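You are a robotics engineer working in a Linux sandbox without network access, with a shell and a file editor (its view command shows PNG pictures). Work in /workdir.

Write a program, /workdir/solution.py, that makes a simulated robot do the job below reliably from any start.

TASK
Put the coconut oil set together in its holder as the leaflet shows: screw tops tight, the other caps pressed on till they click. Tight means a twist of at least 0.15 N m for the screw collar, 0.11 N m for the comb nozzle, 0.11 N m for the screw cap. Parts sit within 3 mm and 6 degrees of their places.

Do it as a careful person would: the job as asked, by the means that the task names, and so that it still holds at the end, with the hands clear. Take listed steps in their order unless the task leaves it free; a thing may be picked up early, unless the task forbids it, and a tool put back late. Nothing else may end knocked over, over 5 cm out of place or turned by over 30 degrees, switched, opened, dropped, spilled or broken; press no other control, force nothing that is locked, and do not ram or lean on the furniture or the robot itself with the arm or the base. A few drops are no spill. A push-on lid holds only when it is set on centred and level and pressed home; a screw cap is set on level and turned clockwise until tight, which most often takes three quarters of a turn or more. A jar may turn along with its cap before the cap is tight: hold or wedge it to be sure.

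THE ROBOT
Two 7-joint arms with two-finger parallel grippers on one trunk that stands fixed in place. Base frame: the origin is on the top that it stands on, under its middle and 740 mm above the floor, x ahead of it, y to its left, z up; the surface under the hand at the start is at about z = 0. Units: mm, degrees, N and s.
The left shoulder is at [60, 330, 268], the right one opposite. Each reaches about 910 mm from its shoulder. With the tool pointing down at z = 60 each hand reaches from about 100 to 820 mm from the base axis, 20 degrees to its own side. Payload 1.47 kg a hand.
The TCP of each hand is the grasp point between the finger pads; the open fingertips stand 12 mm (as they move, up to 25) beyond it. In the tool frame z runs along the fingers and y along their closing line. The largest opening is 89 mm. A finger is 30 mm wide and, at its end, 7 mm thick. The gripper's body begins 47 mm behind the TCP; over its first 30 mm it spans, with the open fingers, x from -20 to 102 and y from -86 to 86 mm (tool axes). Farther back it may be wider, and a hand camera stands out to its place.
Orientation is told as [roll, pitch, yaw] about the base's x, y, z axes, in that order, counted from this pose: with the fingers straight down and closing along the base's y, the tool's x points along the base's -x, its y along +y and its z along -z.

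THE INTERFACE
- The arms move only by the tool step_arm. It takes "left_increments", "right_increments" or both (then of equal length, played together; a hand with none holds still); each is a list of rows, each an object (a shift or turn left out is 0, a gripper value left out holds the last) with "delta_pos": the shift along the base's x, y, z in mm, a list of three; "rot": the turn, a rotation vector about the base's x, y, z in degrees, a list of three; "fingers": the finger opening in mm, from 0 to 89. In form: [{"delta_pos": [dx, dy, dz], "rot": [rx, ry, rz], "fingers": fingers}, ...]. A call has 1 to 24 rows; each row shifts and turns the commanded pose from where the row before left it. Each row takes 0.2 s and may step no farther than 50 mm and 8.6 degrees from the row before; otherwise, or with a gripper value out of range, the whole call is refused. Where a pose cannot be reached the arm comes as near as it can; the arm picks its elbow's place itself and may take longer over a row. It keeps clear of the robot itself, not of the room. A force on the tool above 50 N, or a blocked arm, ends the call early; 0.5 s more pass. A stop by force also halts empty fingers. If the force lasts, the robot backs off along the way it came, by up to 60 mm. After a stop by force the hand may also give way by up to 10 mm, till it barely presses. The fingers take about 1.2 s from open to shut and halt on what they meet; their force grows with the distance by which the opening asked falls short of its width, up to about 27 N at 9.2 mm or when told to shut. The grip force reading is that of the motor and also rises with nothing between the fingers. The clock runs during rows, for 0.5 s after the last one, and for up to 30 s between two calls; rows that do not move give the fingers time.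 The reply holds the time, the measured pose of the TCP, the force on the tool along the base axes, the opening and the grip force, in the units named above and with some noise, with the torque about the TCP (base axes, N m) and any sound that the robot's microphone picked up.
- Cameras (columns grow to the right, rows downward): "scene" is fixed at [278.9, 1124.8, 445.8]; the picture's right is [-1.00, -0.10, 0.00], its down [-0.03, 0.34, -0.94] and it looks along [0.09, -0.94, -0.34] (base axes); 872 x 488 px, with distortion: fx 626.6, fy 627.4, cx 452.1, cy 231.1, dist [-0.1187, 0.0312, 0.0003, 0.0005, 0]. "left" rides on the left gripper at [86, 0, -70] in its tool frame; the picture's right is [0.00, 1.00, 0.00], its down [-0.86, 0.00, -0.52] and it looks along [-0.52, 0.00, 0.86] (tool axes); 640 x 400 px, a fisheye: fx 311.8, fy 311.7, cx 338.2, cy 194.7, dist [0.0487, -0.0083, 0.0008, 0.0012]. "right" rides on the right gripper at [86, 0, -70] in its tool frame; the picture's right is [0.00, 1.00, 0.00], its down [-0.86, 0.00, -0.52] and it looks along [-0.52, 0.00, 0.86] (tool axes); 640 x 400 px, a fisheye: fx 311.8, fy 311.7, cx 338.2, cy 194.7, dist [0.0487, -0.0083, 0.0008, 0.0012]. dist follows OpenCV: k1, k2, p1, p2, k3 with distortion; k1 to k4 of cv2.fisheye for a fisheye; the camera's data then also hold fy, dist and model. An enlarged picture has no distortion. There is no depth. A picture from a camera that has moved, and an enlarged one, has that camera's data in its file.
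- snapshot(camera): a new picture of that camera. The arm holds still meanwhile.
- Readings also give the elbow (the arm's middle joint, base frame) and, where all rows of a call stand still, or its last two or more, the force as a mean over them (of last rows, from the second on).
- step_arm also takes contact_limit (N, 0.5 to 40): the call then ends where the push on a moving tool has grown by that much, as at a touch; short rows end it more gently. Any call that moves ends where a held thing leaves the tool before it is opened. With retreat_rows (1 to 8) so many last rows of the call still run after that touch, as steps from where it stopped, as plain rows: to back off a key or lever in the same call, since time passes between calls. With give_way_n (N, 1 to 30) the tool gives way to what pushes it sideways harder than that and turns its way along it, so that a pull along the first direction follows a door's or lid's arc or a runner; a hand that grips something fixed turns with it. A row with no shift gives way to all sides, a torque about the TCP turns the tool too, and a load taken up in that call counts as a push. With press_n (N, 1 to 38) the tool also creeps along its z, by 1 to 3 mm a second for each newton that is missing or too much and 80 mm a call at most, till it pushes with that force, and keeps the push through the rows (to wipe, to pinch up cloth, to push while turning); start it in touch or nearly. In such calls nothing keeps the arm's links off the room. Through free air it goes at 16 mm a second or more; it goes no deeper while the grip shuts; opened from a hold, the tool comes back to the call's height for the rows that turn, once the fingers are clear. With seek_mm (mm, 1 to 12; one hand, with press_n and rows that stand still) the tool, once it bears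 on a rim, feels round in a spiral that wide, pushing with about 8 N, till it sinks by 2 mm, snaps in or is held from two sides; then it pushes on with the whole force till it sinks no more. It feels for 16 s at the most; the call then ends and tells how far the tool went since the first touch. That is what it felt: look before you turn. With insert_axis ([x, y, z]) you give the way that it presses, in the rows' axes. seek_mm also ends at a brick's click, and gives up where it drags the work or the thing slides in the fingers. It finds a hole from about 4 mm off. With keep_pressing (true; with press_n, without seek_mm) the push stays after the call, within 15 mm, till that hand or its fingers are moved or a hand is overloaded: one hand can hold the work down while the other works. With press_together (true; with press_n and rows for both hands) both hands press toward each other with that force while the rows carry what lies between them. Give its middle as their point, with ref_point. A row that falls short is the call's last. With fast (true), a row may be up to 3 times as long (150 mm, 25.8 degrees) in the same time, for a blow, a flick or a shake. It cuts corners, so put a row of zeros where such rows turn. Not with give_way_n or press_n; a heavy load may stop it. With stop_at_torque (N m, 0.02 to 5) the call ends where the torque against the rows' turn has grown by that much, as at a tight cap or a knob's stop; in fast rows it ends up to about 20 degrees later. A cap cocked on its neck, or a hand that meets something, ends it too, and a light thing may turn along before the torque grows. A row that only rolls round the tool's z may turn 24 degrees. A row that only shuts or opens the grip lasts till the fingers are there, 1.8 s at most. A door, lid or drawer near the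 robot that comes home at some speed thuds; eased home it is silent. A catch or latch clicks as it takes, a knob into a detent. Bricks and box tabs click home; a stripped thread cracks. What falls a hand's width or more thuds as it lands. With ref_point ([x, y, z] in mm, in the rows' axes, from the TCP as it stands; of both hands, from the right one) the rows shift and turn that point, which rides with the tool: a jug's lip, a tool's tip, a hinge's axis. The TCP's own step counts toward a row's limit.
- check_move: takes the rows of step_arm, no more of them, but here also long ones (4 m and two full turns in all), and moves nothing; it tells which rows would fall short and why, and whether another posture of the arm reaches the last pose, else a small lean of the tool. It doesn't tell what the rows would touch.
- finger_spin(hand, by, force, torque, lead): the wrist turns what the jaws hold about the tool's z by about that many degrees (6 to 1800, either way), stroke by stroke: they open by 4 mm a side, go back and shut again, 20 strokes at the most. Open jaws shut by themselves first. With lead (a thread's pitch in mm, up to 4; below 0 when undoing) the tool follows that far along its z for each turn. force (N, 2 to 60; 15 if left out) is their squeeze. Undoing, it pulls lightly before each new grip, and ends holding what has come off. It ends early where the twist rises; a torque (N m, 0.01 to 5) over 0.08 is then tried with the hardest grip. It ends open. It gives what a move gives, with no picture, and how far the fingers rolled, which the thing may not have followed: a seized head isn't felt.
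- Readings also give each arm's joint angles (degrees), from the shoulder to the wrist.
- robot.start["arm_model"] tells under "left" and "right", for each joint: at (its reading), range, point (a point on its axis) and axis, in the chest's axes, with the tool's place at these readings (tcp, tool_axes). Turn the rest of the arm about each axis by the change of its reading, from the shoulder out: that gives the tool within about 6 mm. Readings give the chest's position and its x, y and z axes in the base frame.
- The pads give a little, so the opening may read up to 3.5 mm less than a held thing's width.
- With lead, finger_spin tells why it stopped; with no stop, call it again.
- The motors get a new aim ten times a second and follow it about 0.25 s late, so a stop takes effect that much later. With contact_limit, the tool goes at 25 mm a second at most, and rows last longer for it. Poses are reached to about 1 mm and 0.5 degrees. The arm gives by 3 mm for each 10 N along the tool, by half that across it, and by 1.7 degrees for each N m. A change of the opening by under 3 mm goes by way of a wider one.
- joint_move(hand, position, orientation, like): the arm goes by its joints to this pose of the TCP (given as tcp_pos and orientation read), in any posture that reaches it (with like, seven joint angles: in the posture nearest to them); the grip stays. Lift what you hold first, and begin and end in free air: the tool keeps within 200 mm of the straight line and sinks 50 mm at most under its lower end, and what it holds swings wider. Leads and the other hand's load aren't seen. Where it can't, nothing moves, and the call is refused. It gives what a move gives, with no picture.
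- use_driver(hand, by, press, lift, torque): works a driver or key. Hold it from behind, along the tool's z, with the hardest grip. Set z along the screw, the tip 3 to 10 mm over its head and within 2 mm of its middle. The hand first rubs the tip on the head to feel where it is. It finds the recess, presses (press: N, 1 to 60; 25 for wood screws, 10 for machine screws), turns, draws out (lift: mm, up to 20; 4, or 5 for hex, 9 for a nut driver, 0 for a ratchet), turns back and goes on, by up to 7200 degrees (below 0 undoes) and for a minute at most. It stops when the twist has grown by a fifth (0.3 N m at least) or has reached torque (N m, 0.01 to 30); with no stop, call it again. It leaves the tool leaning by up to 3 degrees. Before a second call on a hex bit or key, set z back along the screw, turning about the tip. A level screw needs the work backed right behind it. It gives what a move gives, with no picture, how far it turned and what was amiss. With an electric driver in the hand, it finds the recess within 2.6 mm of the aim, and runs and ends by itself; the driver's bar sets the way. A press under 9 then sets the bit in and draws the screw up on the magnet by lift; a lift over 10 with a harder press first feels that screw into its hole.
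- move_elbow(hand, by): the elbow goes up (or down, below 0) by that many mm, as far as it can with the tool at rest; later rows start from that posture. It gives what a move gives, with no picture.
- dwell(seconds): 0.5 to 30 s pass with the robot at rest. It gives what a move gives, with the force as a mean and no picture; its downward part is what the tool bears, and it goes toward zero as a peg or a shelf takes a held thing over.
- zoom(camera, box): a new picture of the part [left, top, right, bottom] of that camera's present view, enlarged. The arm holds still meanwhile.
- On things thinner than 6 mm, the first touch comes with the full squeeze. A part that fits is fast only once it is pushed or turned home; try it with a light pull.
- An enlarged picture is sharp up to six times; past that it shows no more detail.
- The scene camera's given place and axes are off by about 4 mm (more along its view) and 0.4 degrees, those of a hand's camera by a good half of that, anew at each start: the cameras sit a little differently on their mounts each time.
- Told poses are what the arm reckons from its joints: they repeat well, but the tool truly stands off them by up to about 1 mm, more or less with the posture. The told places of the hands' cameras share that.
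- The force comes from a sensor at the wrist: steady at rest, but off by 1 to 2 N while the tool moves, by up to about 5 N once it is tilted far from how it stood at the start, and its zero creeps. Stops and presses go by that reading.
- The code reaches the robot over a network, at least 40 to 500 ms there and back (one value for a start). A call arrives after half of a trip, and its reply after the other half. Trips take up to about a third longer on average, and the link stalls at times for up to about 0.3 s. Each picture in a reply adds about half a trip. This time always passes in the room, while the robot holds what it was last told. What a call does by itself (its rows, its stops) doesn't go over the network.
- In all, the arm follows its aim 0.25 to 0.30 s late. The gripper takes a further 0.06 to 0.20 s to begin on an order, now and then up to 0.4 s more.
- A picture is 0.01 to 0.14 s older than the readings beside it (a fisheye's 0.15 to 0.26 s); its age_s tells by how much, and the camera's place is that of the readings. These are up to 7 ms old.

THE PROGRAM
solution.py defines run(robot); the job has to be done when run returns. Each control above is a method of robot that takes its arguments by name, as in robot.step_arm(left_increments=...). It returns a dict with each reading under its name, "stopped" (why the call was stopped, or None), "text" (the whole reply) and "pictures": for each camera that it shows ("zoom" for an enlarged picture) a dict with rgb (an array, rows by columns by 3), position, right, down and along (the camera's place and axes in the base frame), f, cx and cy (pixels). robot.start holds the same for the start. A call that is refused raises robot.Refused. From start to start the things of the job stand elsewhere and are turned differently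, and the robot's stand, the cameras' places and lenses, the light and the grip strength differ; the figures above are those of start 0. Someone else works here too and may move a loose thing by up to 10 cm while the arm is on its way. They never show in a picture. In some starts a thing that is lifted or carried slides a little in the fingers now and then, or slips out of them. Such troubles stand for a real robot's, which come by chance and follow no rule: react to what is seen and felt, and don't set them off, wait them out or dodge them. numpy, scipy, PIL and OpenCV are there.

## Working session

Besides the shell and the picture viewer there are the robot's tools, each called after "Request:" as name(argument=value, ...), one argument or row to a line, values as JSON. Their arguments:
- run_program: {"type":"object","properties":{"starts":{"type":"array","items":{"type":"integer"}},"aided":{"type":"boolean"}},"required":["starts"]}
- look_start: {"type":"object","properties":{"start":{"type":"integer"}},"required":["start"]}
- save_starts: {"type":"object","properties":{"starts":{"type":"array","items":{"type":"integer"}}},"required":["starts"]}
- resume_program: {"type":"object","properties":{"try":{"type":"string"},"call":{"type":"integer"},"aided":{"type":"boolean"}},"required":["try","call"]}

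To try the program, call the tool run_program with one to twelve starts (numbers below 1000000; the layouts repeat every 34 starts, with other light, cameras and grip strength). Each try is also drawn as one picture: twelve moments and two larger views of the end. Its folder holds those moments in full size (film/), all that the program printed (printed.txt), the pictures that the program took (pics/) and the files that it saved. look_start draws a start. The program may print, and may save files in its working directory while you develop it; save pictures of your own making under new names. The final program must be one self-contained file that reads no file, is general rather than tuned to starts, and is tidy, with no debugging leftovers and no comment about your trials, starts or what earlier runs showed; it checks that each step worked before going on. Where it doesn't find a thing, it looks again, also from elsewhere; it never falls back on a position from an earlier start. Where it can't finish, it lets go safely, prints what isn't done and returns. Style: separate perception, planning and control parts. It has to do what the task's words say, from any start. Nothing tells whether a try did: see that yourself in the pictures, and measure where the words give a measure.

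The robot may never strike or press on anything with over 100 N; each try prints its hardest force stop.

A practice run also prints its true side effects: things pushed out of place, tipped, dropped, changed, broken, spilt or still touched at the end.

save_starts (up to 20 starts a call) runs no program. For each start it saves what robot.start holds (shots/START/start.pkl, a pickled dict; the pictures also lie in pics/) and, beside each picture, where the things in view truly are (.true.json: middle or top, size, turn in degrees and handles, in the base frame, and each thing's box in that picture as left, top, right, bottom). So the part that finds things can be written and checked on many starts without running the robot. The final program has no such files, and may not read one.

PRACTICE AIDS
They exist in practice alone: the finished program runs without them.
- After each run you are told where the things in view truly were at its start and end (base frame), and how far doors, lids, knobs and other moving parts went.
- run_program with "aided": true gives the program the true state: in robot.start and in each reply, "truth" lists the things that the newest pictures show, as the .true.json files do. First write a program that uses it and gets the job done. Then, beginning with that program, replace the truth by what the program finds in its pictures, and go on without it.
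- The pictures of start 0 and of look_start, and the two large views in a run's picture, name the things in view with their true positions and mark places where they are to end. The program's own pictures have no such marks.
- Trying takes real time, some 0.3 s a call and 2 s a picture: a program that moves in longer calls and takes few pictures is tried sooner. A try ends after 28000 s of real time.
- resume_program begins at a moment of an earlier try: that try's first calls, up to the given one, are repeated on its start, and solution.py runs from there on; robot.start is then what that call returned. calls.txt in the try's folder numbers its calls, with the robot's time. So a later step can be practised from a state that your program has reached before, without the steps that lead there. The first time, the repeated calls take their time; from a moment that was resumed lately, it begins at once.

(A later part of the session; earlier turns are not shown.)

```bash
cd /workdir && cat src/00_head* src/10_* src/20_* src/25_*
```

```text
"""Puts the coconut oil set together in its holder."""

import contextlib
import copy
import functools
import itertools
from typing import NamedTuple

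import cv2
import numpy as np
from scipy import ndimage
from scipy.optimize import least_squares, minimize
from scipy.spatial import ConvexHull
from scipy.spatial.transform import Rotation


class Trouble(Exception):
    """A step did not work; the caller may try it again."""


class Blocked(Trouble):
    """An arm did not get to where it was to go."""


class Refusal(Trouble):
    """The robot would not carry out a call, and nothing has moved."""


# ======================================================================================
# Geometry
# ======================================================================================

UP = np.array([0.0, 0.0, 1.0])
FINGERS_DOWN = np.diag([-1.0, 1.0, -1.0])


def unit(v):
    v = np.asarray(v, float)
    return v / (np.linalg.norm(v, axis=-1, keepdims=True) + 1e-12)


def wrap(angle, period=360.0):
    return (angle + period / 2) % period - period / 2


def heading(v):
    return np.degrees(np.arctan2(v[..., 1], v[..., 0]))


def level(angle):
    """The horizontal unit vector with this heading."""
    return np.array([np.cos(np.radians(angle)), np.sin(np.radians(angle)), 0.0])


COMPASS = np.array([level(a) for a in range(0, 360, 30)])


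def turn(vector):
    """The rotation matrix of a rotation vector in degrees."""
    return Rotation.from_rotvec(vector, degrees=True).as_matrix()


def turn_vector(matrix):
    return Rotation.from_matrix(matrix).as_rotvec(degrees=True)


class Pose:
    """A rigid placement; `a @ b` chains two of them, `a @ points` moves points."""

    def __init__(self, p=(0, 0, 0), R=None):
        self.p = np.array(p, float)
        self.R = np.eye(3) if R is None else np.array(R, float)

    @classmethod
    def upright(cls, p, yaw=0.0):
        return cls(p, turn(UP * yaw))

    @classmethod
    def tool(cls, p, facing, lean=0.0):
        """Fingers down with the camera towards `facing`; a lean > 0 lifts the camera."""
        return cls(p, turn(UP * (facing + 180)) @ turn([0, lean, 0]) @ FINGERS_DOWN)

    @classmethod
    def from_reading(cls, position, orientation):
        return cls(position, Rotation.from_euler("xyz", orientation, degrees=True).as_matrix() @ FINGERS_DOWN)

    def reading(self):
        return self.p.tolist(), Rotation.from_matrix(self.R @ FINGERS_DOWN).as_euler("xyz", degrees=True).tolist()

    def __matmul__(self, other):
        if isinstance(other, Pose):
            return Pose(self.R @ other.p + self.p, self.R @ other.R)
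        return np.asarray(other, float) @ self.R.T + self.p

    def inverse(self):
        return Pose(-self.R.T @ self.p, self.R.T)

    def shifted(self, by):
        return Pose(self.p + by, self.R)

    def turned(self, vector, about):
        rotation = turn(vector)
        return Pose(about + rotation @ (self.p - about), rotation @ self.R)

    @property
    def yaw(self):
        return float(heading(self.R[:, 0]))

    @property
    def lean(self):
        """Of a tool pose: by how much the camera's side is lifted."""
        return float(np.degrees(np.arcsin(np.clip(self.R[2, 0], -1, 1))))

    @property
    def tilt(self):
        return float(np.degrees(np.arccos(np.clip(self.R[2, 2], -1, 1))))


class Box:
    """A box that stands on its pose's origin."""

    def __init__(self, pose, size, pad=0.0):
        self.half = np.array(size, float) / 2
        self.pose, self.pad = pose @ Pose(UP * self.half[2]), pad

    def distance(self, points):
        d = np.abs((points - self.pose.p) @ self.pose.R) - self.half
        return np.linalg.norm(np.maximum(d, 0), axis=-1) + np.minimum(d.max(-1), 0) - self.pad

    def outline(self):
        return self.pose @ (np.array(list(itertools.product((-1, 0, 1), repeat=3))) * self.half)


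class Cylinder:
    """A cylinder round its pose's z, between two heights."""

    def __init__(self, pose, radius, low, high, pad=0.0):
        self.pose, self.radius, self.low, self.high, self.pad = pose, radius, low, high, pad

    def distance(self, points):
        local = (points - self.pose.p) @ self.pose.R
        out = np.hypot(local[..., 0], local[..., 1]) - self.radius
        over = np.maximum(self.low - local[..., 2], local[..., 2] - self.high)
        return np.hypot(np.maximum(out, 0), np.maximum(over, 0)) + np.minimum(np.maximum(out, over), 0) - self.pad

    def outline(self):
        return self.pose @ (np.linspace(UP * self.low, UP * self.high, 3)[:, None] + self.radius * COMPASS).reshape(-1, 3)


class Capsule:
    def __init__(self, a, b, radius, pad=0.0):
        self.a, self.b, self.radius, self.pad = np.array(a, float), np.array(b, float), radius, pad

    def distance(self, points):
        return segment_distance(points, self.a, self.b) - self.radius - self.pad

    def outline(self):
        ball = unit([v for v in itertools.product((-1, 0, 1), repeat=3) if any(v)]) * self.radius
        return (np.linspace(self.a, self.b, 5)[:, None] + ball).reshape(-1, 3)


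class Hull:
    """The convex hull of some corners."""

    def __init__(self, corners, pad=0.0):
        self.corners, self.pad = np.array(corners, float), pad
        self.faces = np.unique(ConvexHull(self.corners).equations.round(6), axis=0)

    def distance(self, points):
        return (points @ self.faces[:, :3].T + self.faces[:, 3]).max(-1) - self.pad

    def outline(self):
        return np.linspace(self.corners[:, None], self.corners, 5).reshape(-1, 3)


class Wall:
    """All that lies beyond a plane."""

    def __init__(self, normal, offset):
        self.normal, self.offset = normal, offset

    def distance(self, points):
        return self.offset - points @ self.normal


def segment_distance(points, a, b):
    along, offset = b - a, points - a
    share = np.clip((offset * along).sum(-1) / ((along * along).sum(-1) + 1e-9), 0, 1)
    return np.linalg.norm(offset - share[..., None] * along, axis=-1)


# ======================================================================================
# The robot's own shape and kinematics
# ======================================================================================

HANDS = ("left", "right")
FULL_OPENING = 89.0
HALF_OPEN = 50.0
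PALM = -48.0
FINGER_HALF_WIDTH = 15.0
SELF_GAP = 12.0
COLUMN_GAP = 19.0
STAND_GAP = 5.0
JOINT_STIFFNESS = np.array([550, 1200, 1000, 800, 500, 800, 500]) * 1000.0
TOOL_SOFTNESS = np.array([0.15, 0.15, 0.3])


def fingertip(opening):
    """How far the fingertips stand beyond the TCP; they swing on 55 mm links."""
    return float(np.sqrt(55.0 ** 2 - (opening / 2 - 9.0) ** 2) - 30.0)


@functools.lru_cache(maxsize=None)
def hand_balls(opening):
    """Balls (x, y, z, radius) that fill the gripper, in the tool frame."""
    tip, half = fingertip(opening), opening / 2
    pivot = np.array([half + 14, tip - 46])
    knuckle = np.array([np.interp(opening, [0, 40, 60, 89], [44, 62, 69, 78]),
                        np.interp(opening, [0, 40, 60, 89], [-42, -50, -57, -69])])
    balls = []
    for side in (-1, 1):
        balls += [(x, side * (half + 3.5), tip - z, 3.5) for x in (-12, -6, 0, 6, 12) for z in (3.5, 9)]
        balls += [(x, side * (half + 7.5), tip - z, 7.5) for x in (-9, 0, 9) for z in (17, 27, 37, 46)]
        balls += [(0, side * y, z, 10) for y, z in np.linspace(pivot, knuckle, 4)[1:]]
        balls += [(0, side * (knuckle[0] + 45) / 2, (knuckle[1] - 85) / 2, 10)]
        balls += [(x, side * y, PALM - 10, 10) for x in (-14, 14) for y in (8, 25, 42)]
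        balls += [(0, side * 26, -80, 28), (0, side * 20, -105, 34), (0, side * 13, -132, 38)]
        balls += [(-43, side * 7, z, 18) for z in (-96, -112)] + [(0, side * 44, -172, 14)]
    balls += [(0, 0, z, 40) for z in (-160, -190, -220, -250)] + [(93, 0, -85, 19)]
    balls += [(x, 0, z, 8) for x, z in np.linspace((42, -125), (78, -100), 4)]
    return np.array(balls, float)


def stand_solids(shoulders):
    """The mast between the arms and the arms' fixed columns."""
    mast = Pose((0, 10, 0))
    solids = [Cylinder(mast, 52, 0, 52, STAND_GAP), Cylinder(mast, 40, 0, 80, STAND_GAP),
              Box(mast.shifted([-20, 0, 76]), (194, 66, 26), STAND_GAP),
              Cylinder(mast.shifted([-80, 0, 0]), 38, 76, 114, STAND_GAP),
              Capsule((-12, 10, 98), (-230, 10, 990), 20, SELF_GAP)]
    for x, y, _ in shoulders:
        foot = Pose((x, y, 0))
        solids += [Cylinder(foot, 49, 0, 230, STAND_GAP), Cylinder(foot, 64, 0, 12, STAND_GAP),
                   Box(foot.shifted([-75, 0, 5]), (64, 56, 38), STAND_GAP)]
    return solids


class Chain:
    """One arm's kinematics; joint angles come in batches, one posture a row."""

    def __init__(self, model, chest):
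        self.at = np.array(model["at"], float)
        self.low, self.high = np.array(model["range"], float).T
        self.points = chest @ model["point"]
        self.axes = unit(model["axis"]) @ chest.R.T
        self.tool = chest @ Pose(model["tcp"], Rotation.from_matrix(np.transpose(model["tool_axes"])).as_matrix())
        self.skews = np.array([np.cross(np.eye(3), axis) for axis in self.axes])
        self.shoulder = self.points[0]
        self.sense = float(np.sign(self.axes[0, 2]))

    def forward(self, q):
        """The tool's positions and axes, and a point on and the axis of every joint."""
        angles = np.radians(np.atleast_2d(q) - self.at)[..., None, None]
        R, t = np.tile(np.eye(3), (len(angles), 1, 1)), np.zeros((len(angles), 3))
        points, axes = [], []
        for i, skew in enumerate(self.skews):
            points.append(R @ self.points[i] + t)
            axes.append(R @ self.axes[i])
            R = R @ (np.eye(3) + np.sin(angles[:, i]) * skew + (1 - np.cos(angles[:, i])) * (skew @ skew))
            t = points[-1] - R @ self.points[i]
        return R @ self.tool.p + t, R @ self.tool.R, np.stack(points, 1), np.stack(axes, 1)

    def pose(self, q):
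        p, R = self.forward(q)[:2]
        return Pose(p[0], R[0])

    def solve(self, p, R, seeds, rounds=25):
        """The postures nearest to the seeds that bring the tool to p and R, and which do."""
        q = np.array(np.atleast_2d(seeds), float)
        for done in range(rounds + 1):
            at, axes_now, points, axes = self.forward(q)
            miss = np.c_[(p - at) / 300, Rotation.from_matrix(R @ axes_now.transpose(0, 2, 1)).as_rotvec()]
            reached = np.linalg.norm(miss, axis=1) < 1e-3
            if done == rounds or reached.all():
                return q, reached
            J = np.concatenate([np.cross(axes, at[:, None] - points) / 300, axes], 2)
            step = np.degrees(J @ np.linalg.solve(J.transpose(0, 2, 1) @ J + 2e-4 * np.eye(6), miss[..., None]))[..., 0]
            q = np.clip(q + step * np.minimum(1, 20 / (np.abs(step).max(1, keepdims=True) + 1e-9)),
                        self.low + 4, self.high - 4)

    def give(self, q, force):
        """How far a force on the tool shifts (mm) and turns (degrees) it."""
        at, R, points, axes = (v[0] for v in self.forward(q))
        levers = np.cross(axes, at - points)
        bends = levers @ force / JOINT_STIFFNESS
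        return bends @ levers + R @ (force @ R * TOOL_SOFTNESS), np.degrees(bends @ axes)

    def seed(self, pose, swing=0.0):
        """A first guess with the elbow up, or swung to one side."""
        wrist = pose.p - 247 * pose.R[:, 2] - self.shoulder
        azimuth = heading(wrist)
        outward, rise = np.hypot(*wrist[:2]) - 76, wrist[2]
        span = np.clip(np.hypot(outward, rise), 150, 640)
        lean = 90 - np.degrees(np.arctan2(rise, outward) + np.arccos((298 ** 2 + span ** 2 - 351 ** 2) / (596 * span)))
        bend = 180 - np.degrees(np.arccos((298 ** 2 + 351 ** 2 - span ** 2) / (596 * 351)))
        q = np.array([0, lean - 10, 0, min(bend + 23, 176), 0, 167 - lean - bend, 0], float)
        facing = heading(np.cross(pose.R[:, 1], -UP))
        q[[0, 2, 6]] = self.sense * np.array([wrap(azimuth + swing), -swing, -wrap(facing - azimuth)])
        return np.clip(q, self.low + 4, self.high - 4)

    def links(self, q):
        """The tool's positions and axes, and the links as capsules (ends, ends, radii), shoulder first."""
        p, R, points, axes = self.forward(q)
        shoulder, elbow, wrist = points[:, 0], points[:, 3], points[:, 4]
        side, hinge, nod = self.sense * axes[:, 1], self.sense * axes[:, 3], axes[:, 5]
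        upper, fore = unit(points[:, 2] - shoulder), axes[:, 4]
        fore = fore * np.sign(((wrist - elbow) * fore).sum(1, keepdims=True))
        corners = [shoulder - 16 * side, shoulder + 65 * side, shoulder + 65 * side + 110 * upper,
                   shoulder + 110 * upper, shoulder + 200 * upper - 15 * hinge, elbow + 8 * hinge,
                   elbow - 80 * hinge, wrist - 270 * fore - 10 * hinge, wrist - 130 * fore, wrist - 28 * nod,
                   wrist + 28 * nod, p - 247 * R[:, :, 2]]
        radii = np.array([52, 52, 50, 48, 48, 48, 50, 44, 44, 43, 41], float)
        corners = np.stack(corners, 1)
        return p, R, (corners[:, :-1], corners[:, 1:], radii)

    def link_solids(self, q):
        starts, ends, radii = self.links(q)[2]
        return [Capsule(a, b, r, SELF_GAP) for a, b, r in zip(starts[0], ends[0], radii)]

    def solids(self, q, opening):
        """The whole arm in one posture, as an obstacle."""
        tool = self.pose(q)
        wide = max(52.0, opening / 2 + 45)
        hand = [((0, 0, -247), (0, 0, -80), 54), ((40, 0, -125), (93, 0, -85), 20), ((0, 0, -80), (0, 0, 10), 25),
                ((0, 25 - wide, -55), (0, wide - 25, -55), 28)]
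        hand += [((0, y, -40), (0, y, 10), 18) for y in (-opening / 2 - 7, opening / 2 + 7)]
        return self.link_solids(q) + [Capsule(tool @ a, tool @ b, r, SELF_GAP) for a, b, r in hand]


# ======================================================================================
# The set
# ======================================================================================

class Part(NamedTuple):
    """One part of the set. Heights count from a part's foot, along its axis."""

    title: str
    onto: str           # what it is fitted to
    how: str            # "set", "press" or "screw"
    seat: float         # the height of its foot over that thing's foot when it is home
    travel: float       # how far above its seat it may first bear, once it has found its way
    width: float        # between the fingers
    reach: float        # the height that the fingertips go down to
    waist: float        # the height at which it is gripped when it lies
    twist: float = 0.0  # what counts as tight, in N m


PARTS = {
    "brown": Part("brown bottle", "holder", "set", 8, 2.5, 42, 48, 42),
    "white": Part("white bottle", "holder", "set", 8, 2.5, 36, 55, 52),
    "blue": Part("blue bottle", "holder", "set", 8, 2.5, 28, 36, 38),
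    "pump": Part("pump", "brown", "set", 29.7, 2.5, 12, 62.5, 66),
    "roller": Part("roller ball insert", "blue", "press", 66, 3.5, 15, 7.5, 9.5),
    "cap": Part("screw cap", "blue", "screw", 60.3, 9.0, 23, 8, 21, 0.11),
    "collar": Part("screw collar", "brown", "screw", 76.5, 9.0, 27, 3, 9, 0.15),
    "nozzle": Part("comb nozzle", "white", "screw", 87, 9.0, 27, 4, 6, 0.11),
    "tip": Part("tip cap", "nozzle", "press", 62, 4.0, 13, 3, 9),
    "button": Part("pump button", "pump", "press", 75.5, 4.0, 16, 3, 9),
    "hood": Part("pump hood", "collar", "press", 15.5, 3.0, 26, 12, 25),
}
```

```bash
cd /workdir && cat src/30_* src/32_* src/34_* src/35_* src/36_*
```

```text
# ======================================================================================
# Perception: pictures
# ======================================================================================

class Picture:
    """An image with its camera's pose and lens."""

    def __init__(self, data, pose=None):
        self.rgb = np.ascontiguousarray(data["rgb"][..., :3])
        self.height, self.width = self.rgb.shape[:2]
        told = Rotation.from_matrix(np.transpose([data["right"], data["down"], data["along"]])).as_matrix()
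        self.pose = pose or Pose(data["position"], told)
        self.focus = np.array([data["f"], data.get("fy", data["f"])])
        self.dist = np.array(data["dist"], float) if data.get("dist") is not None else None
        self.centre = np.array([data["cx"], data["cy"]]) - (0.0 if self.dist is None else 0.5)
        self.fisheye = data.get("model") == "fisheye"
        self.spread_edges = {}

    def moved(self, pose):
        """The same camera somewhere else."""
        other = copy.copy(self)
        other.pose = pose
        return other

    def forget_edges(self):
        self.spread_edges = {}
        for name in ("slopes", "directed_edges"):
            self.__dict__.pop(name, None)

    def project(self, points):
        """Pixels of points; points far outside the lens's field land far outside the image."""
        x, y, z = np.moveaxis((np.asarray(points, float) - self.pose.p) @ self.pose.R, -1, 0)
        off = np.hypot(x, y) + 1e-9
        angle = np.arctan2(off, z)
        if self.fisheye:
            near = np.minimum(angle, 1.4)
            radius = angle * (1 + np.polyval(np.r_[self.dist[3::-1], 0], near ** 2))
        else:
            radius = np.tan(np.minimum(angle, 1.5))
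            if self.dist is not None:
                radius = radius * (1 + np.polyval([self.dist[4], self.dist[1], self.dist[0], 0], np.minimum(radius, 1) ** 2))
        return np.stack([x, y], -1) * (radius / off)[..., None] * self.focus + self.centre

    def rays(self, pixels):
        """Unit directions of pixels."""
        flat = (np.asarray(pixels, float) - self.centre) / self.focus
        radius = np.linalg.norm(flat, axis=-1, keepdims=True) + 1e-9
        angles = np.linspace(0, 1.4 if self.fisheye else 1.3, 1500)
        table = (self.project(self.pose @ np.c_[np.sin(angles), 0 * angles, np.cos(angles)])[:, 0]
                 - self.centre[0]) / self.focus[0]
        angle = np.interp(radius, table, angles)
        return np.concatenate([flat / radius * np.sin(angle), np.cos(angle)], -1) @ self.pose.R.T

    def inside(self, pixels, border=0):
        return ((pixels >= border) & (pixels <= [self.width - 1 - border, self.height - 1 - border])).all(-1)

    def box_round(self, points, most=6.0):
        """The part of the view to enlarge so as to see these points."""
        pixels = self.project(points)
        size = np.array([self.width, self.height], float)
        half = np.maximum((pixels.max(0) - pixels.min(0)) / 2, size / most / 2)
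        middle = (pixels.max(0) + pixels.min(0)) / 2
        low, high = np.clip(middle - half, 0, size - 8), np.clip(middle + half, 8, size)
        return [int(round(v)) for v in (*low, *high)]

    def slopes(self):
        """Colour gradients along the columns and rows, in units of what makes a clear edge."""
        smooth = cv2.GaussianBlur(np.sqrt(self.rgb.astype(np.float32) + 12), (0, 0), 1.0)
        slopes = [cv2.Sobel(smooth, cv2.CV_32F, *order, ksize=1) for order in ((1, 0), (0, 1))]
        grain = np.median(np.linalg.norm(np.dstack(slopes), axis=2))
        return [slope / (0.1 + 2 * grain) for slope in slopes]

    def edges_near(self, pixels, normals, width):
        """How far along its normal each pixel's likeliest edge lies, and how clear that is (0 to 1)."""
        steps = np.arange(-np.ceil(2.5 * width), np.ceil(2.5 * width) + 1)
        tangents = normals[:, ::-1] * [1, -1]
        spots = (pixels[:, None, None] + steps[:, None, None] * normals[:, None, None]
                 + np.array([-2, 0, 2])[:, None] * tangents[:, None, None]).astype(np.float32).reshape(len(pixels), -1, 2)
        dx, dy = (cv2.remap(slope, spots, None, cv2.INTER_LINEAR).reshape(len(pixels), -1, 3, 3).mean(2) for slope in self.slopes)
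        across, along = (np.linalg.norm(dx * v[:, :1, None] + dy * v[:, 1:, None], axis=2) for v in (normals, tangents))
        before, here, after = across[:, :-2], across[:, 1:-1], across[:, 2:]
        clear = np.maximum(here - 2 * along[:, 1:-1], 0) * ((here >= before) & (here > after))
        offsets = steps[1:-1] + 0.5 * (after - before) / np.maximum(2 * here - before - after, 1e-6)
        best = np.argmax(np.sqrt(clear) * np.exp(-(steps[1:-1] / width) ** 2 / 2), 1)[:, None]
        clear, offsets = (np.take_along_axis(v, best, 1)[:, 0] for v in (clear, offsets))
        return np.where(clear > 0, offsets, 0), clear ** 2 / (clear ** 2 + 1)

    def directed_edges(self):
        """The clearness of edges, sorted into eight directions."""
        dx, dy = self.slopes
        xx, yy, xy = (cv2.blur((a * b).sum(2), (3, 3)) for a, b in ((dx, dx), (dy, dy), (dx, dy)))
        power, angle = np.hypot(xx - yy, 2 * xy), np.arctan2(2 * xy, xx - yy)
        clear = power / (power + 4)
        return [clear * np.exp(4 * (np.cos(angle - k * np.pi / 4) - 1)).astype(np.float32) for k in range(8)]

    def edginess(self, pixels, normals, blur):
        """How clear an edge with these normals runs within `blur` pixels of each pixel."""
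        shrink = max(1, int(blur / 2))
        if (shrink, round(blur / shrink)) not in self.spread_edges:
            size = shrink * round(blur / shrink) | 1
            maps = [cv2.dilate(edges, np.ones((size, size)))[::shrink, ::shrink] for edges in self.directed_edges]
            maps = [cv2.GaussianBlur(m, (0, 0), 0.8) - 0.6 * cv2.GaussianBlur(m, (0, 0), 6) for m in maps]
            self.spread_edges[shrink, round(blur / shrink)] = np.pad(maps, ((0, 0), (1, 1), (1, 1)))
        maps = self.spread_edges[shrink, round(blur / shrink)]
        spots = np.clip(pixels / shrink + 1.5, 0, np.array(maps.shape[:0:-1]) - 1).astype(int)
        return maps[np.round(heading(normals) / 22.5).astype(int) % 8, spots[..., 1], spots[..., 0]]


def log_tints(rgb):
    """Blueness, greenness and lightness, on a logarithmic scale."""
    red, green, blue = np.moveaxis(np.log(rgb.astype(np.float32) + 6), -1, 0)
    return np.stack([blue - red, green - (red + blue) / 2, (red + green + blue) / 3], -1)


def tints(rgb):
    return log_tints(cv2.GaussianBlur(rgb.astype(np.float32), (0, 0), 0.8))


def table_tint(rgb):
    """The tint of the table, which is the bluest large area in a wide view."""
    pixels = tints(rgb)[::4, ::4].reshape(-1, 3)
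    pixels = pixels[pixels[:, 2] > np.percentile(pixels[:, 2], 80) - 0.9]
    tint = np.median(pixels[pixels[:, 0] > np.percentile(pixels[:, 0], 92) - 0.1], 0)
    for _ in range(3):
        tint = np.median(pixels[np.abs(pixels[:, 0] - tint[0]) < 0.09], 0)
    return tint


COLOURS = {
    "table": ((-0.13, 0.18), (-0.07, 0.07), (-0.75, 1.0)),
    "pale": ((-0.56, -0.19), (-0.11, 0.08), (-0.45, 1.2)),
    "dark": ((-0.5, -0.05), (-0.1, 0.1), (-3.0, -0.6)),
    "brown": ((-1.2, -0.45), (-0.15, 0.06), (-1.4, -0.3)),
    "blue": ((0.15, 1.2), (-0.15, 0.07), (-1.4, -0.25)),
    "green": ((-0.8, -0.15), (0.22, 0.9), (-1.6, 0.0)),
    "red": ((-2.0, -0.7), (-0.9, -0.2), (-1.5, 0.2)),
    "gold": ((-2.2, -0.6), (0.14, 0.5), (-1.6, 0.4)),
    "orange": ((-1.6, -0.9), (-0.04, 0.15), (-1.0, 0.3)),
    "wood": ((-1.3, -0.65), (0.02, 0.22), (-0.8, 0.6)),
}
COLOUR_EDGES = np.array([0.08, 0.05, 0.2], np.float32)


def likeness(relative_tints, colour):
    """How well tints, less the table's, match a colour: 1 within its ranges, fading to 0 beyond them."""
    low, high = np.array(COLOURS[colour], np.float32).T
    return np.clip(np.minimum(relative_tints - low, high - relative_tints) / COLOUR_EDGES + 0.5, 0, 1).prod(-1)


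# ======================================================================================
# Perception: shapes and their edges
# ======================================================================================

ROUND = 48


def circle(radius, z):
    angles = np.linspace(0, 2 * np.pi, ROUND, endpoint=False)
    return np.c_[radius * np.cos(angles), radius * np.sin(angles), np.full(ROUND, z)]


def rectangle(x, y, z, rounding=0.0):
    """A ring of corners; x and y are (from, to)."""
    corners = []
    for k, (cx, cy) in enumerate(((x[1], y[1]), (x[0], y[1]), (x[0], y[0]), (x[1], y[0]))):
        middle = np.array([cx, cy, z]) - rounding * np.sqrt(2) * level(90 * k + 45)
        corners += [middle + rounding * level(90 * k + a) for a in (np.linspace(0, 90, 5) if rounding else (0,))]
    return np.array(corners)


def lathe(*profile):
    """A convex solid of revolution from (radius, height) pairs, bottom first."""
    return Piece([circle(r, z) for r, z in profile])


def cuboid(x, y, z, creases=True):
    return Piece([rectangle(x, y, height) for height in z], creases)


class Piece:
    """A convex solid spanned by rings of corners, with its edges and the faces beside them."""

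    def __init__(self, rings, creases=True):
        self.rings = rings = np.array(rings, float)
        after = np.roll(rings, -1, 1)
        sides = unit(np.cross(after[1:] - rings[:-1], rings[1:] - after[:-1]))
        ends = [unit(np.cross(rings[k], after[k]).sum(0)) * sign for k, sign in ((0, -1), (-1, 1))]
        faces = np.concatenate([np.broadcast_to(ends[0], rings[:1].shape), sides, np.broadcast_to(ends[1], rings[:1].shape)])
        self.edges = np.concatenate([np.stack([rings, after, faces[:-1], faces[1:]], 2),
                                     np.stack([rings[:-1], rings[1:], np.roll(sides, 1, 1), sides], 2)]).reshape(-1, 4, 3)
        self.sharp = creases & ((self.edges[:, 2] * self.edges[:, 3]).sum(1) < 0.8)
        self.normals = np.vstack([sides.reshape(-1, 3), ends])
        self.offsets = (self.normals * np.vstack([rings[:-1].reshape(-1, 3), rings[0, 0], rings[-1, 0]])).sum(1)
        self.middle = (rings.max((0, 1)) + rings.min((0, 1))) / 2
        self.reach = np.linalg.norm(rings - self.middle, axis=2).max()

    def solid(self, pose, pad):
        """The cylinder or the hull that stands for the piece as an obstacle."""
        corners = self.rings.reshape(-1, 3)
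        low, high = corners.min(0), corners.max(0)
        if self.rings.shape[1] == ROUND:
            return Cylinder(pose, high[0], low[2], high[2], pad)
        if self.rings.shape[1] == 4 and np.ptp(self.rings[..., :2], axis=0).any():
            return Hull(pose @ corners, pad)
        return Box(pose @ Pose([*self.middle[:2], low[2]]), high - low, pad)

    def hides(self, points, eye, grown):
        hidden = segment_distance(self.middle, points, eye) < self.reach + 2 * max(grown, 0)
        outside = points[hidden] @ self.normals.T - self.offsets - grown
        change = (eye - points[hidden]) @ self.normals.T
        crossing = -outside / np.where(np.abs(change) < 1e-9, 1e-9, change)
        enters = np.where(change < 0, crossing, 0).max(1, initial=0)
        hidden[hidden] = enters < np.where(change >= 0, crossing, 1).min(1, initial=1)
        return hidden


class Shape:
    """Convex pieces, and lines that lie on their faces: (corners, the face's normal) each."""

    def __init__(self, pieces, lines=()):
        self.pieces, self.lines = pieces, lines
        marks = [np.stack(np.broadcast_arrays(corners[:-1], corners[1:], normal, normal), 1) for corners, normal in lines]
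        self.edges = np.concatenate([piece.edges for piece in pieces] + marks)
        self.sharp = np.concatenate([piece.sharp for piece in pieces] + [np.ones(len(m), bool) for m in marks])
        self.corners = np.vstack([piece.rings.reshape(-1, 3) for piece in pieces])
        self.middle = (self.corners.max(0) + self.corners.min(0)) / 2
        self.height = self.corners[:, 2].max()

    def topped(self, other, height):
        """This shape with another one standing on it."""
        return Shape(self.pieces + [Piece(piece.rings + UP * height) for piece in other.pieces], self.lines)

    def hides(self, pose, points, eye, grown):
        """Which points the shape, at this pose and grown by so much, hides from the eye."""
        back = pose.inverse()
        points, eye = back @ points, back @ eye
        return np.any([piece.hides(points, eye, grown) for piece in self.pieces], 0)

    def outline(self, pose, picture, covers=(), count=300):
        """Points on the edges that the picture should show, and the edges' directions, in the shape's frame."""
        eye = pose.inverse() @ picture.pose.p
        a, b, one, other = np.moveaxis(self.edges, 1, 0)
        sight = unit(eye - a)
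        facing = np.stack([(one * sight).sum(1), (other * sight).sum(1)])
        shown = (facing.prod(0) < 0) | (self.sharp & (facing.min(0) > 0.08))
        a, b = a[shown], b[shown]
        lengths = np.r_[0, np.cumsum(np.linalg.norm(np.cross(b - a, sight[shown]), axis=1) / np.linalg.norm(eye - a, axis=1))]
        at = np.interp((np.arange(8 * count) + 0.5) / (8 * count) * lengths[-1], lengths, np.arange(len(lengths)))
        index = np.minimum(at.astype(int), len(a) - 1)
        points = a[index] + (at - index)[:, None] * (b - a)[index]
        seen = np.flatnonzero(picture.inside(picture.project(pose @ points), 3))
        seen = seen[np.linspace(0, len(seen) - 1, min(len(seen), count)).astype(int)]
        seen = seen[~self.hides(Pose(), points[seen], eye, -0.1)]
        for shape, place in covers:
            seen = seen[~shape.hides(place, pose @ points[seen], picture.pose.p, 0.3)]
        return points[seen], unit(b - a)[index[seen]]


def loop(corners, normal=UP):
    return np.vstack([corners, corners[:1]]), np.array(normal, float)


@functools.lru_cache(maxsize=64)
def finger_shape(opening):
    """The fingers' ends as the hand camera sees them, in the tool frame."""
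    tip, half, pieces = np.sqrt(55.9 ** 2 - (opening / 2 - 8.5) ** 2) - 30.2, opening / 2, []
    for side in (-1, 1):
        for width, end, layer, chamfer in ((15.7, -2.0, (0.13, 2.2), 2.75), (16.4, -0.73, (2.1, 6.9), 2.75),
                                           (8.3, -12.44, (6.0, 13.87), 0.01)):
            y = sorted(side * (half + v) for v in layer)
            pieces.append(Piece([rectangle((-x, x), y, tip + z) for x, z in
                                 ((width, -38), (width, end - chamfer), (width - chamfer, end))], creases=False))
    return Shape(pieces)


@functools.lru_cache(maxsize=64)
def knuckle_shape(opening):
    """What else of the gripper hides things from the hand camera, in the tool frame."""
    tip, half = fingertip(opening), opening / 2
    pieces = [cuboid((-21, 21), (-52, 52), (-130, PALM + 1))]
    for side in (-1, 1):
        spans = ((-75, (8, 90)), (tip - 58, (max(half - 16, 4), half + 36)), (tip - 37, (half, half + 20)))
        pieces.append(Piece([rectangle((-17, 18), sorted(side * v for v in y), z) for z, y in spans[::2]]))
    return Shape(pieces)


def hand_covers(tool, opening):
    """The parts of a hand that hide things from its own camera, each with its pose."""
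    return [(finger_shape(round(opening, 1)), tool), (knuckle_shape(round(opening, 1)), tool)]


def outlines_of(covers):
    return [pose @ piece.rings.reshape(-1, 3) for shape, pose in covers for piece in shape.pieces]


def bottle_shape(width, shoulder, neck, bore, label):
    half, top, bend = width / 2, shoulder + 14, 3.9
    rings = [(bend * np.sin(a), bend - bend * np.cos(a)) for a in np.linspace(0.2, np.pi / 2, 4)]
    rings += [(r, shoulder - z) for r, z in rings[::-1]]
    body = Piece([rectangle(*[(bend - r - half, half + r - bend)] * 2, z, r) for r, z in rings])
    reach, low = label
    stripes = [(turn(UP * a) @ [[half + 0.3] * 2, [-reach, reach], [low + z] * 2]).T for a in range(0, 360, 90)
               for z in (0, 2.4, 27.6, 30)]
    return Shape([body, lathe((neck, shoulder - 1), (neck, top))],
                 [loop(circle(bore, top))] + [(ends, unit(ends.sum(0) * [1, 1, 0])) for ends in stripes])


def rounded(radius, height, rounding):
    """The profile of a cylinder whose top edge is rounded."""
    return [(radius, 0)] + [(radius - rounding * (1 - np.cos(a)), height - rounding * (1 - np.sin(a)))
                            for a in np.linspace(0, np.pi / 2, 5)]


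def mouth(radius):
    """The rim of the opening in a part's underside."""
    return loop(circle(radius, 0), -UP)


POCKETS = {"brown": (-82.25, 43.55), "white": (0.0, 37.55), "blue": (78.2, 29.55)}
BLOCK_HOLES = (Pose((-26, 0, 8)), Pose((26, 0, 8)))
SHAPES = {
    "leaflet": Shape([Piece([rectangle((-210, 210), (-97, -94), 2), rectangle((-210, 210), (52, 55), 264)], creases=False),
                      Piece([rectangle((-205, 205), (-80, 97), 0), rectangle((-150, 150), (45, 55), 230)], creases=False)]),
    "block": Shape([cuboid((-50.1, 50.1), (-20, 20), (4, 66)), cuboid((-55.2, 55.2), (-28, 28), (0, 4.5))],
                   [loop(circle(5.7, 66) + hole.p * [1, 0, 0]) for hole in BLOCK_HOLES]),
    "holder": Shape([cuboid((-125, 125), (-40, 40), (0, 32))],
                    [loop(rectangle((x - w / 2, x + w / 2), (-w / 2, w / 2), 32)) for x, w in POCKETS.values()]),
    "brown": bottle_shape(42, 74, 9.35, 7.15, (17, 36.8)),
    "white": bottle_shape(36, 84, 9.35, 7.15, (14.5, 46.8)),
    "blue": bottle_shape(28, 58, 7.35, 5.15, (11.4, 23.8)),
    "pump": Shape([lathe((1.55, 0), (1.55, 33)), lathe((1.55, 32), (4.45, 38), (4.45, 58)), lathe((9.55, 58), (9.55, 59.5)),
                   lathe((6.2, 59), (5.3, 71.5)), lathe((2, 71), (2, 82.4), (1.4, 83))]),
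    "roller": Shape([lathe((3.9, 0), (4.75, 0.85), (4.75, 6.5)), lathe((7.42, 6), (7.42, 14.1), (5.0, 16.6)),
                     lathe((5, 15), (4.3, 16.6), (2.5, 18.3), (0.5, 19))]),
    "collar": Shape([lathe((13.1, 0), (13.1, 14.9)), lathe((10.55, 14), (10.55, 19.9), (9.57, 21))],
                    [loop(circle(6.87, 21)), mouth(10.6)]),
    "nozzle": Shape([lathe((13.48, 0), (13.48, 13.9), (5.45, 19.85)), lathe((5.45, 19.8), (4.5, 62)),
                     lathe((2.8, 61), (2.8, 70.5), (1.85, 72)), cuboid((4, 20.5), (-0.7, 0.7), (24.5, 56), creases=False)],
                    [mouth(10.6)]),
    "cap": Shape([lathe(*rounded(11.7, 29.6, 2.6))], [mouth(8.5)]),
    "tip": Shape([lathe(*rounded(6.42, 15.85, 1.8))], [mouth(3.2)]),
    "button": Shape([lathe(*rounded(7.9, 15.75, 1.1))], [mouth(2.3)]),
    "hood": Shape([lathe(*rounded(13.2, 34.2, 1.15))], [mouth(10.7)]),
}
SHAPES["blue with roller"] = SHAPES["blue"].topped(SHAPES["roller"], PARTS["roller"].seat)


# ======================================================================================
# Perception: fitting a shape to the edges in pictures
# ======================================================================================

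class Fit:
    """A pose found in pictures, and the share of the shape's edges that they bear out."""

    def __init__(self, pose, support=0.0, count=0):
        self.pose, self.support, self.count = pose, support, count

    @property
    def weight(self):
        """How many edges speak for the pose, less a little for those that do not."""
        return (self.support - 0.2) * self.count


class Fitter:
    """Fits one shape; `views` pairs each picture with the (shape, pose) of what may cover it.

    A change of pose has six numbers: a shift in mm and a turn in degrees about the shape's middle,
    both in `axes`. `slack` tells how large each of them may be; 0 fixes it.
    """

    def __init__(self, shape, views, axes=np.eye(3)):
        self.shape, self.views, self.axes = shape, views, axes

    def changed(self, pose, change):
        return pose.turned(self.axes @ change[3:], pose @ self.shape.middle).shifted(self.axes @ change[:3])

    def edges(self, pose, count):
        """For each view: the picture, the points on the edges, their pixels and the normals there."""
        for picture, covers in self.views:
            points, along = self.shape.outline(pose, picture, covers, count)
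            if len(points):
                pixels = picture.project(pose @ points)
                tangent = unit(picture.project(pose @ (points + 0.1 * along)) - pixels)
                yield picture, pose @ points, pixels, tangent[:, ::-1] * [1, -1]

    def search(self, pose, slack, step, keep=3):
        """The best few rough fits on a grid whose steps move the shape by about `step` mm."""
        middle = pose @ self.shape.middle
        arm = np.linalg.norm(self.shape.corners - self.shape.middle, axis=1).mean()
        steps = np.r_[[step] * 3, [np.degrees(step / arm)] * 3]
        grid = np.stack(np.meshgrid(*[np.arange(-n, n + 1) * s for n, s in zip(np.round(slack / steps), steps)],
                                    indexing="ij"), -1)
        changes = grid.reshape(-1, 6)
        rotations = turn(changes[:, 3:] @ self.axes.T).astype(np.float32)
        centres = (middle + changes[:, :3] @ self.axes.T).astype(np.float32)
        score, count = np.zeros(len(changes)), 0
        for picture, points, _, normals in self.edges(pose, 130):
            blur = step * picture.focus[0] / np.linalg.norm(middle - picture.pose.p)
            moved = (points - middle).astype(np.float32) @ rotations.transpose(0, 2, 1) + centres[:, None]
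            score += picture.edginess(picture.project(moved), normals, blur).sum(1)
            count += len(points)
        score = score.reshape(grid.shape[:-1])
        peaks = np.flatnonzero(score == ndimage.maximum_filter(score, 3))
        peaks = peaks[np.argsort(-score.ravel()[peaks])][:keep]
        return [Fit(self.changed(pose, changes[i]), score.ravel()[i] / max(count, 1), count) for i in peaks]

    def refine(self, pose, slack, reach, prior=None):
        """Draws the shape onto the edges that lie within about `reach` mm."""
        free, prior = np.asarray(slack) > 0, prior or pose
        weights = 1 / np.asarray(slack, float)[free]
        support = count = 0
        for share in (1, 1, 0.6, 0.4, 0.25, 0.15, 0.1):
            middle = pose @ self.shape.middle
            spent = np.r_[(middle - prior @ self.shape.middle) @ self.axes, turn_vector(pose.R @ prior.R.T) @ self.axes]
            rows, misses, support, count = [np.diag(weights)], [-spent[free] * weights], 0, 0
            for picture, points, pixels, normals in self.edges(pose, 300):
                scale = picture.focus[0] / np.linalg.norm(middle - picture.pose.p)
                width = max(share * reach * scale, 1.2)
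                offsets, strength = picture.edges_near(pixels, normals, width)
                pull = np.stack([((picture.project(points + 0.05 * axis) - pixels) * normals).sum(1) / 0.05
                                 for axis in self.axes.T], 1)
                J = np.c_[pull, np.radians(np.cross((points - middle) @ self.axes, pull))][:, free]
                trust = np.sqrt(strength) / (1 + (offsets / width) ** 2) / (2 * width)
                rows.append(J * trust[:, None])
                misses.append(offsets * trust)
                support += (strength * np.exp(-(offsets / max(0.2 * scale, 1.2)) ** 2 / 2)).sum()
                count += len(points)
            change = np.zeros(6)
            change[free] = np.linalg.lstsq(np.vstack(rows), np.concatenate(misses), rcond=None)[0]
            pose = self.changed(pose, change)
        return Fit(pose, support / max(count, 1), count)

    def find(self, pose, span, step, slack=None, keep=3):
        """Searches within `span` of the pose, refines what it finds and keeps what explains the most edges."""
        span = np.array(span, float)
        slack = span if slack is None else np.array(slack, float)
        fits = [self.refine(rough.pose, slack, 1.2 * step, pose) for rough in self.search(pose, span, step, keep)]
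        return max(fits, key=lambda fit: fit.weight)
```

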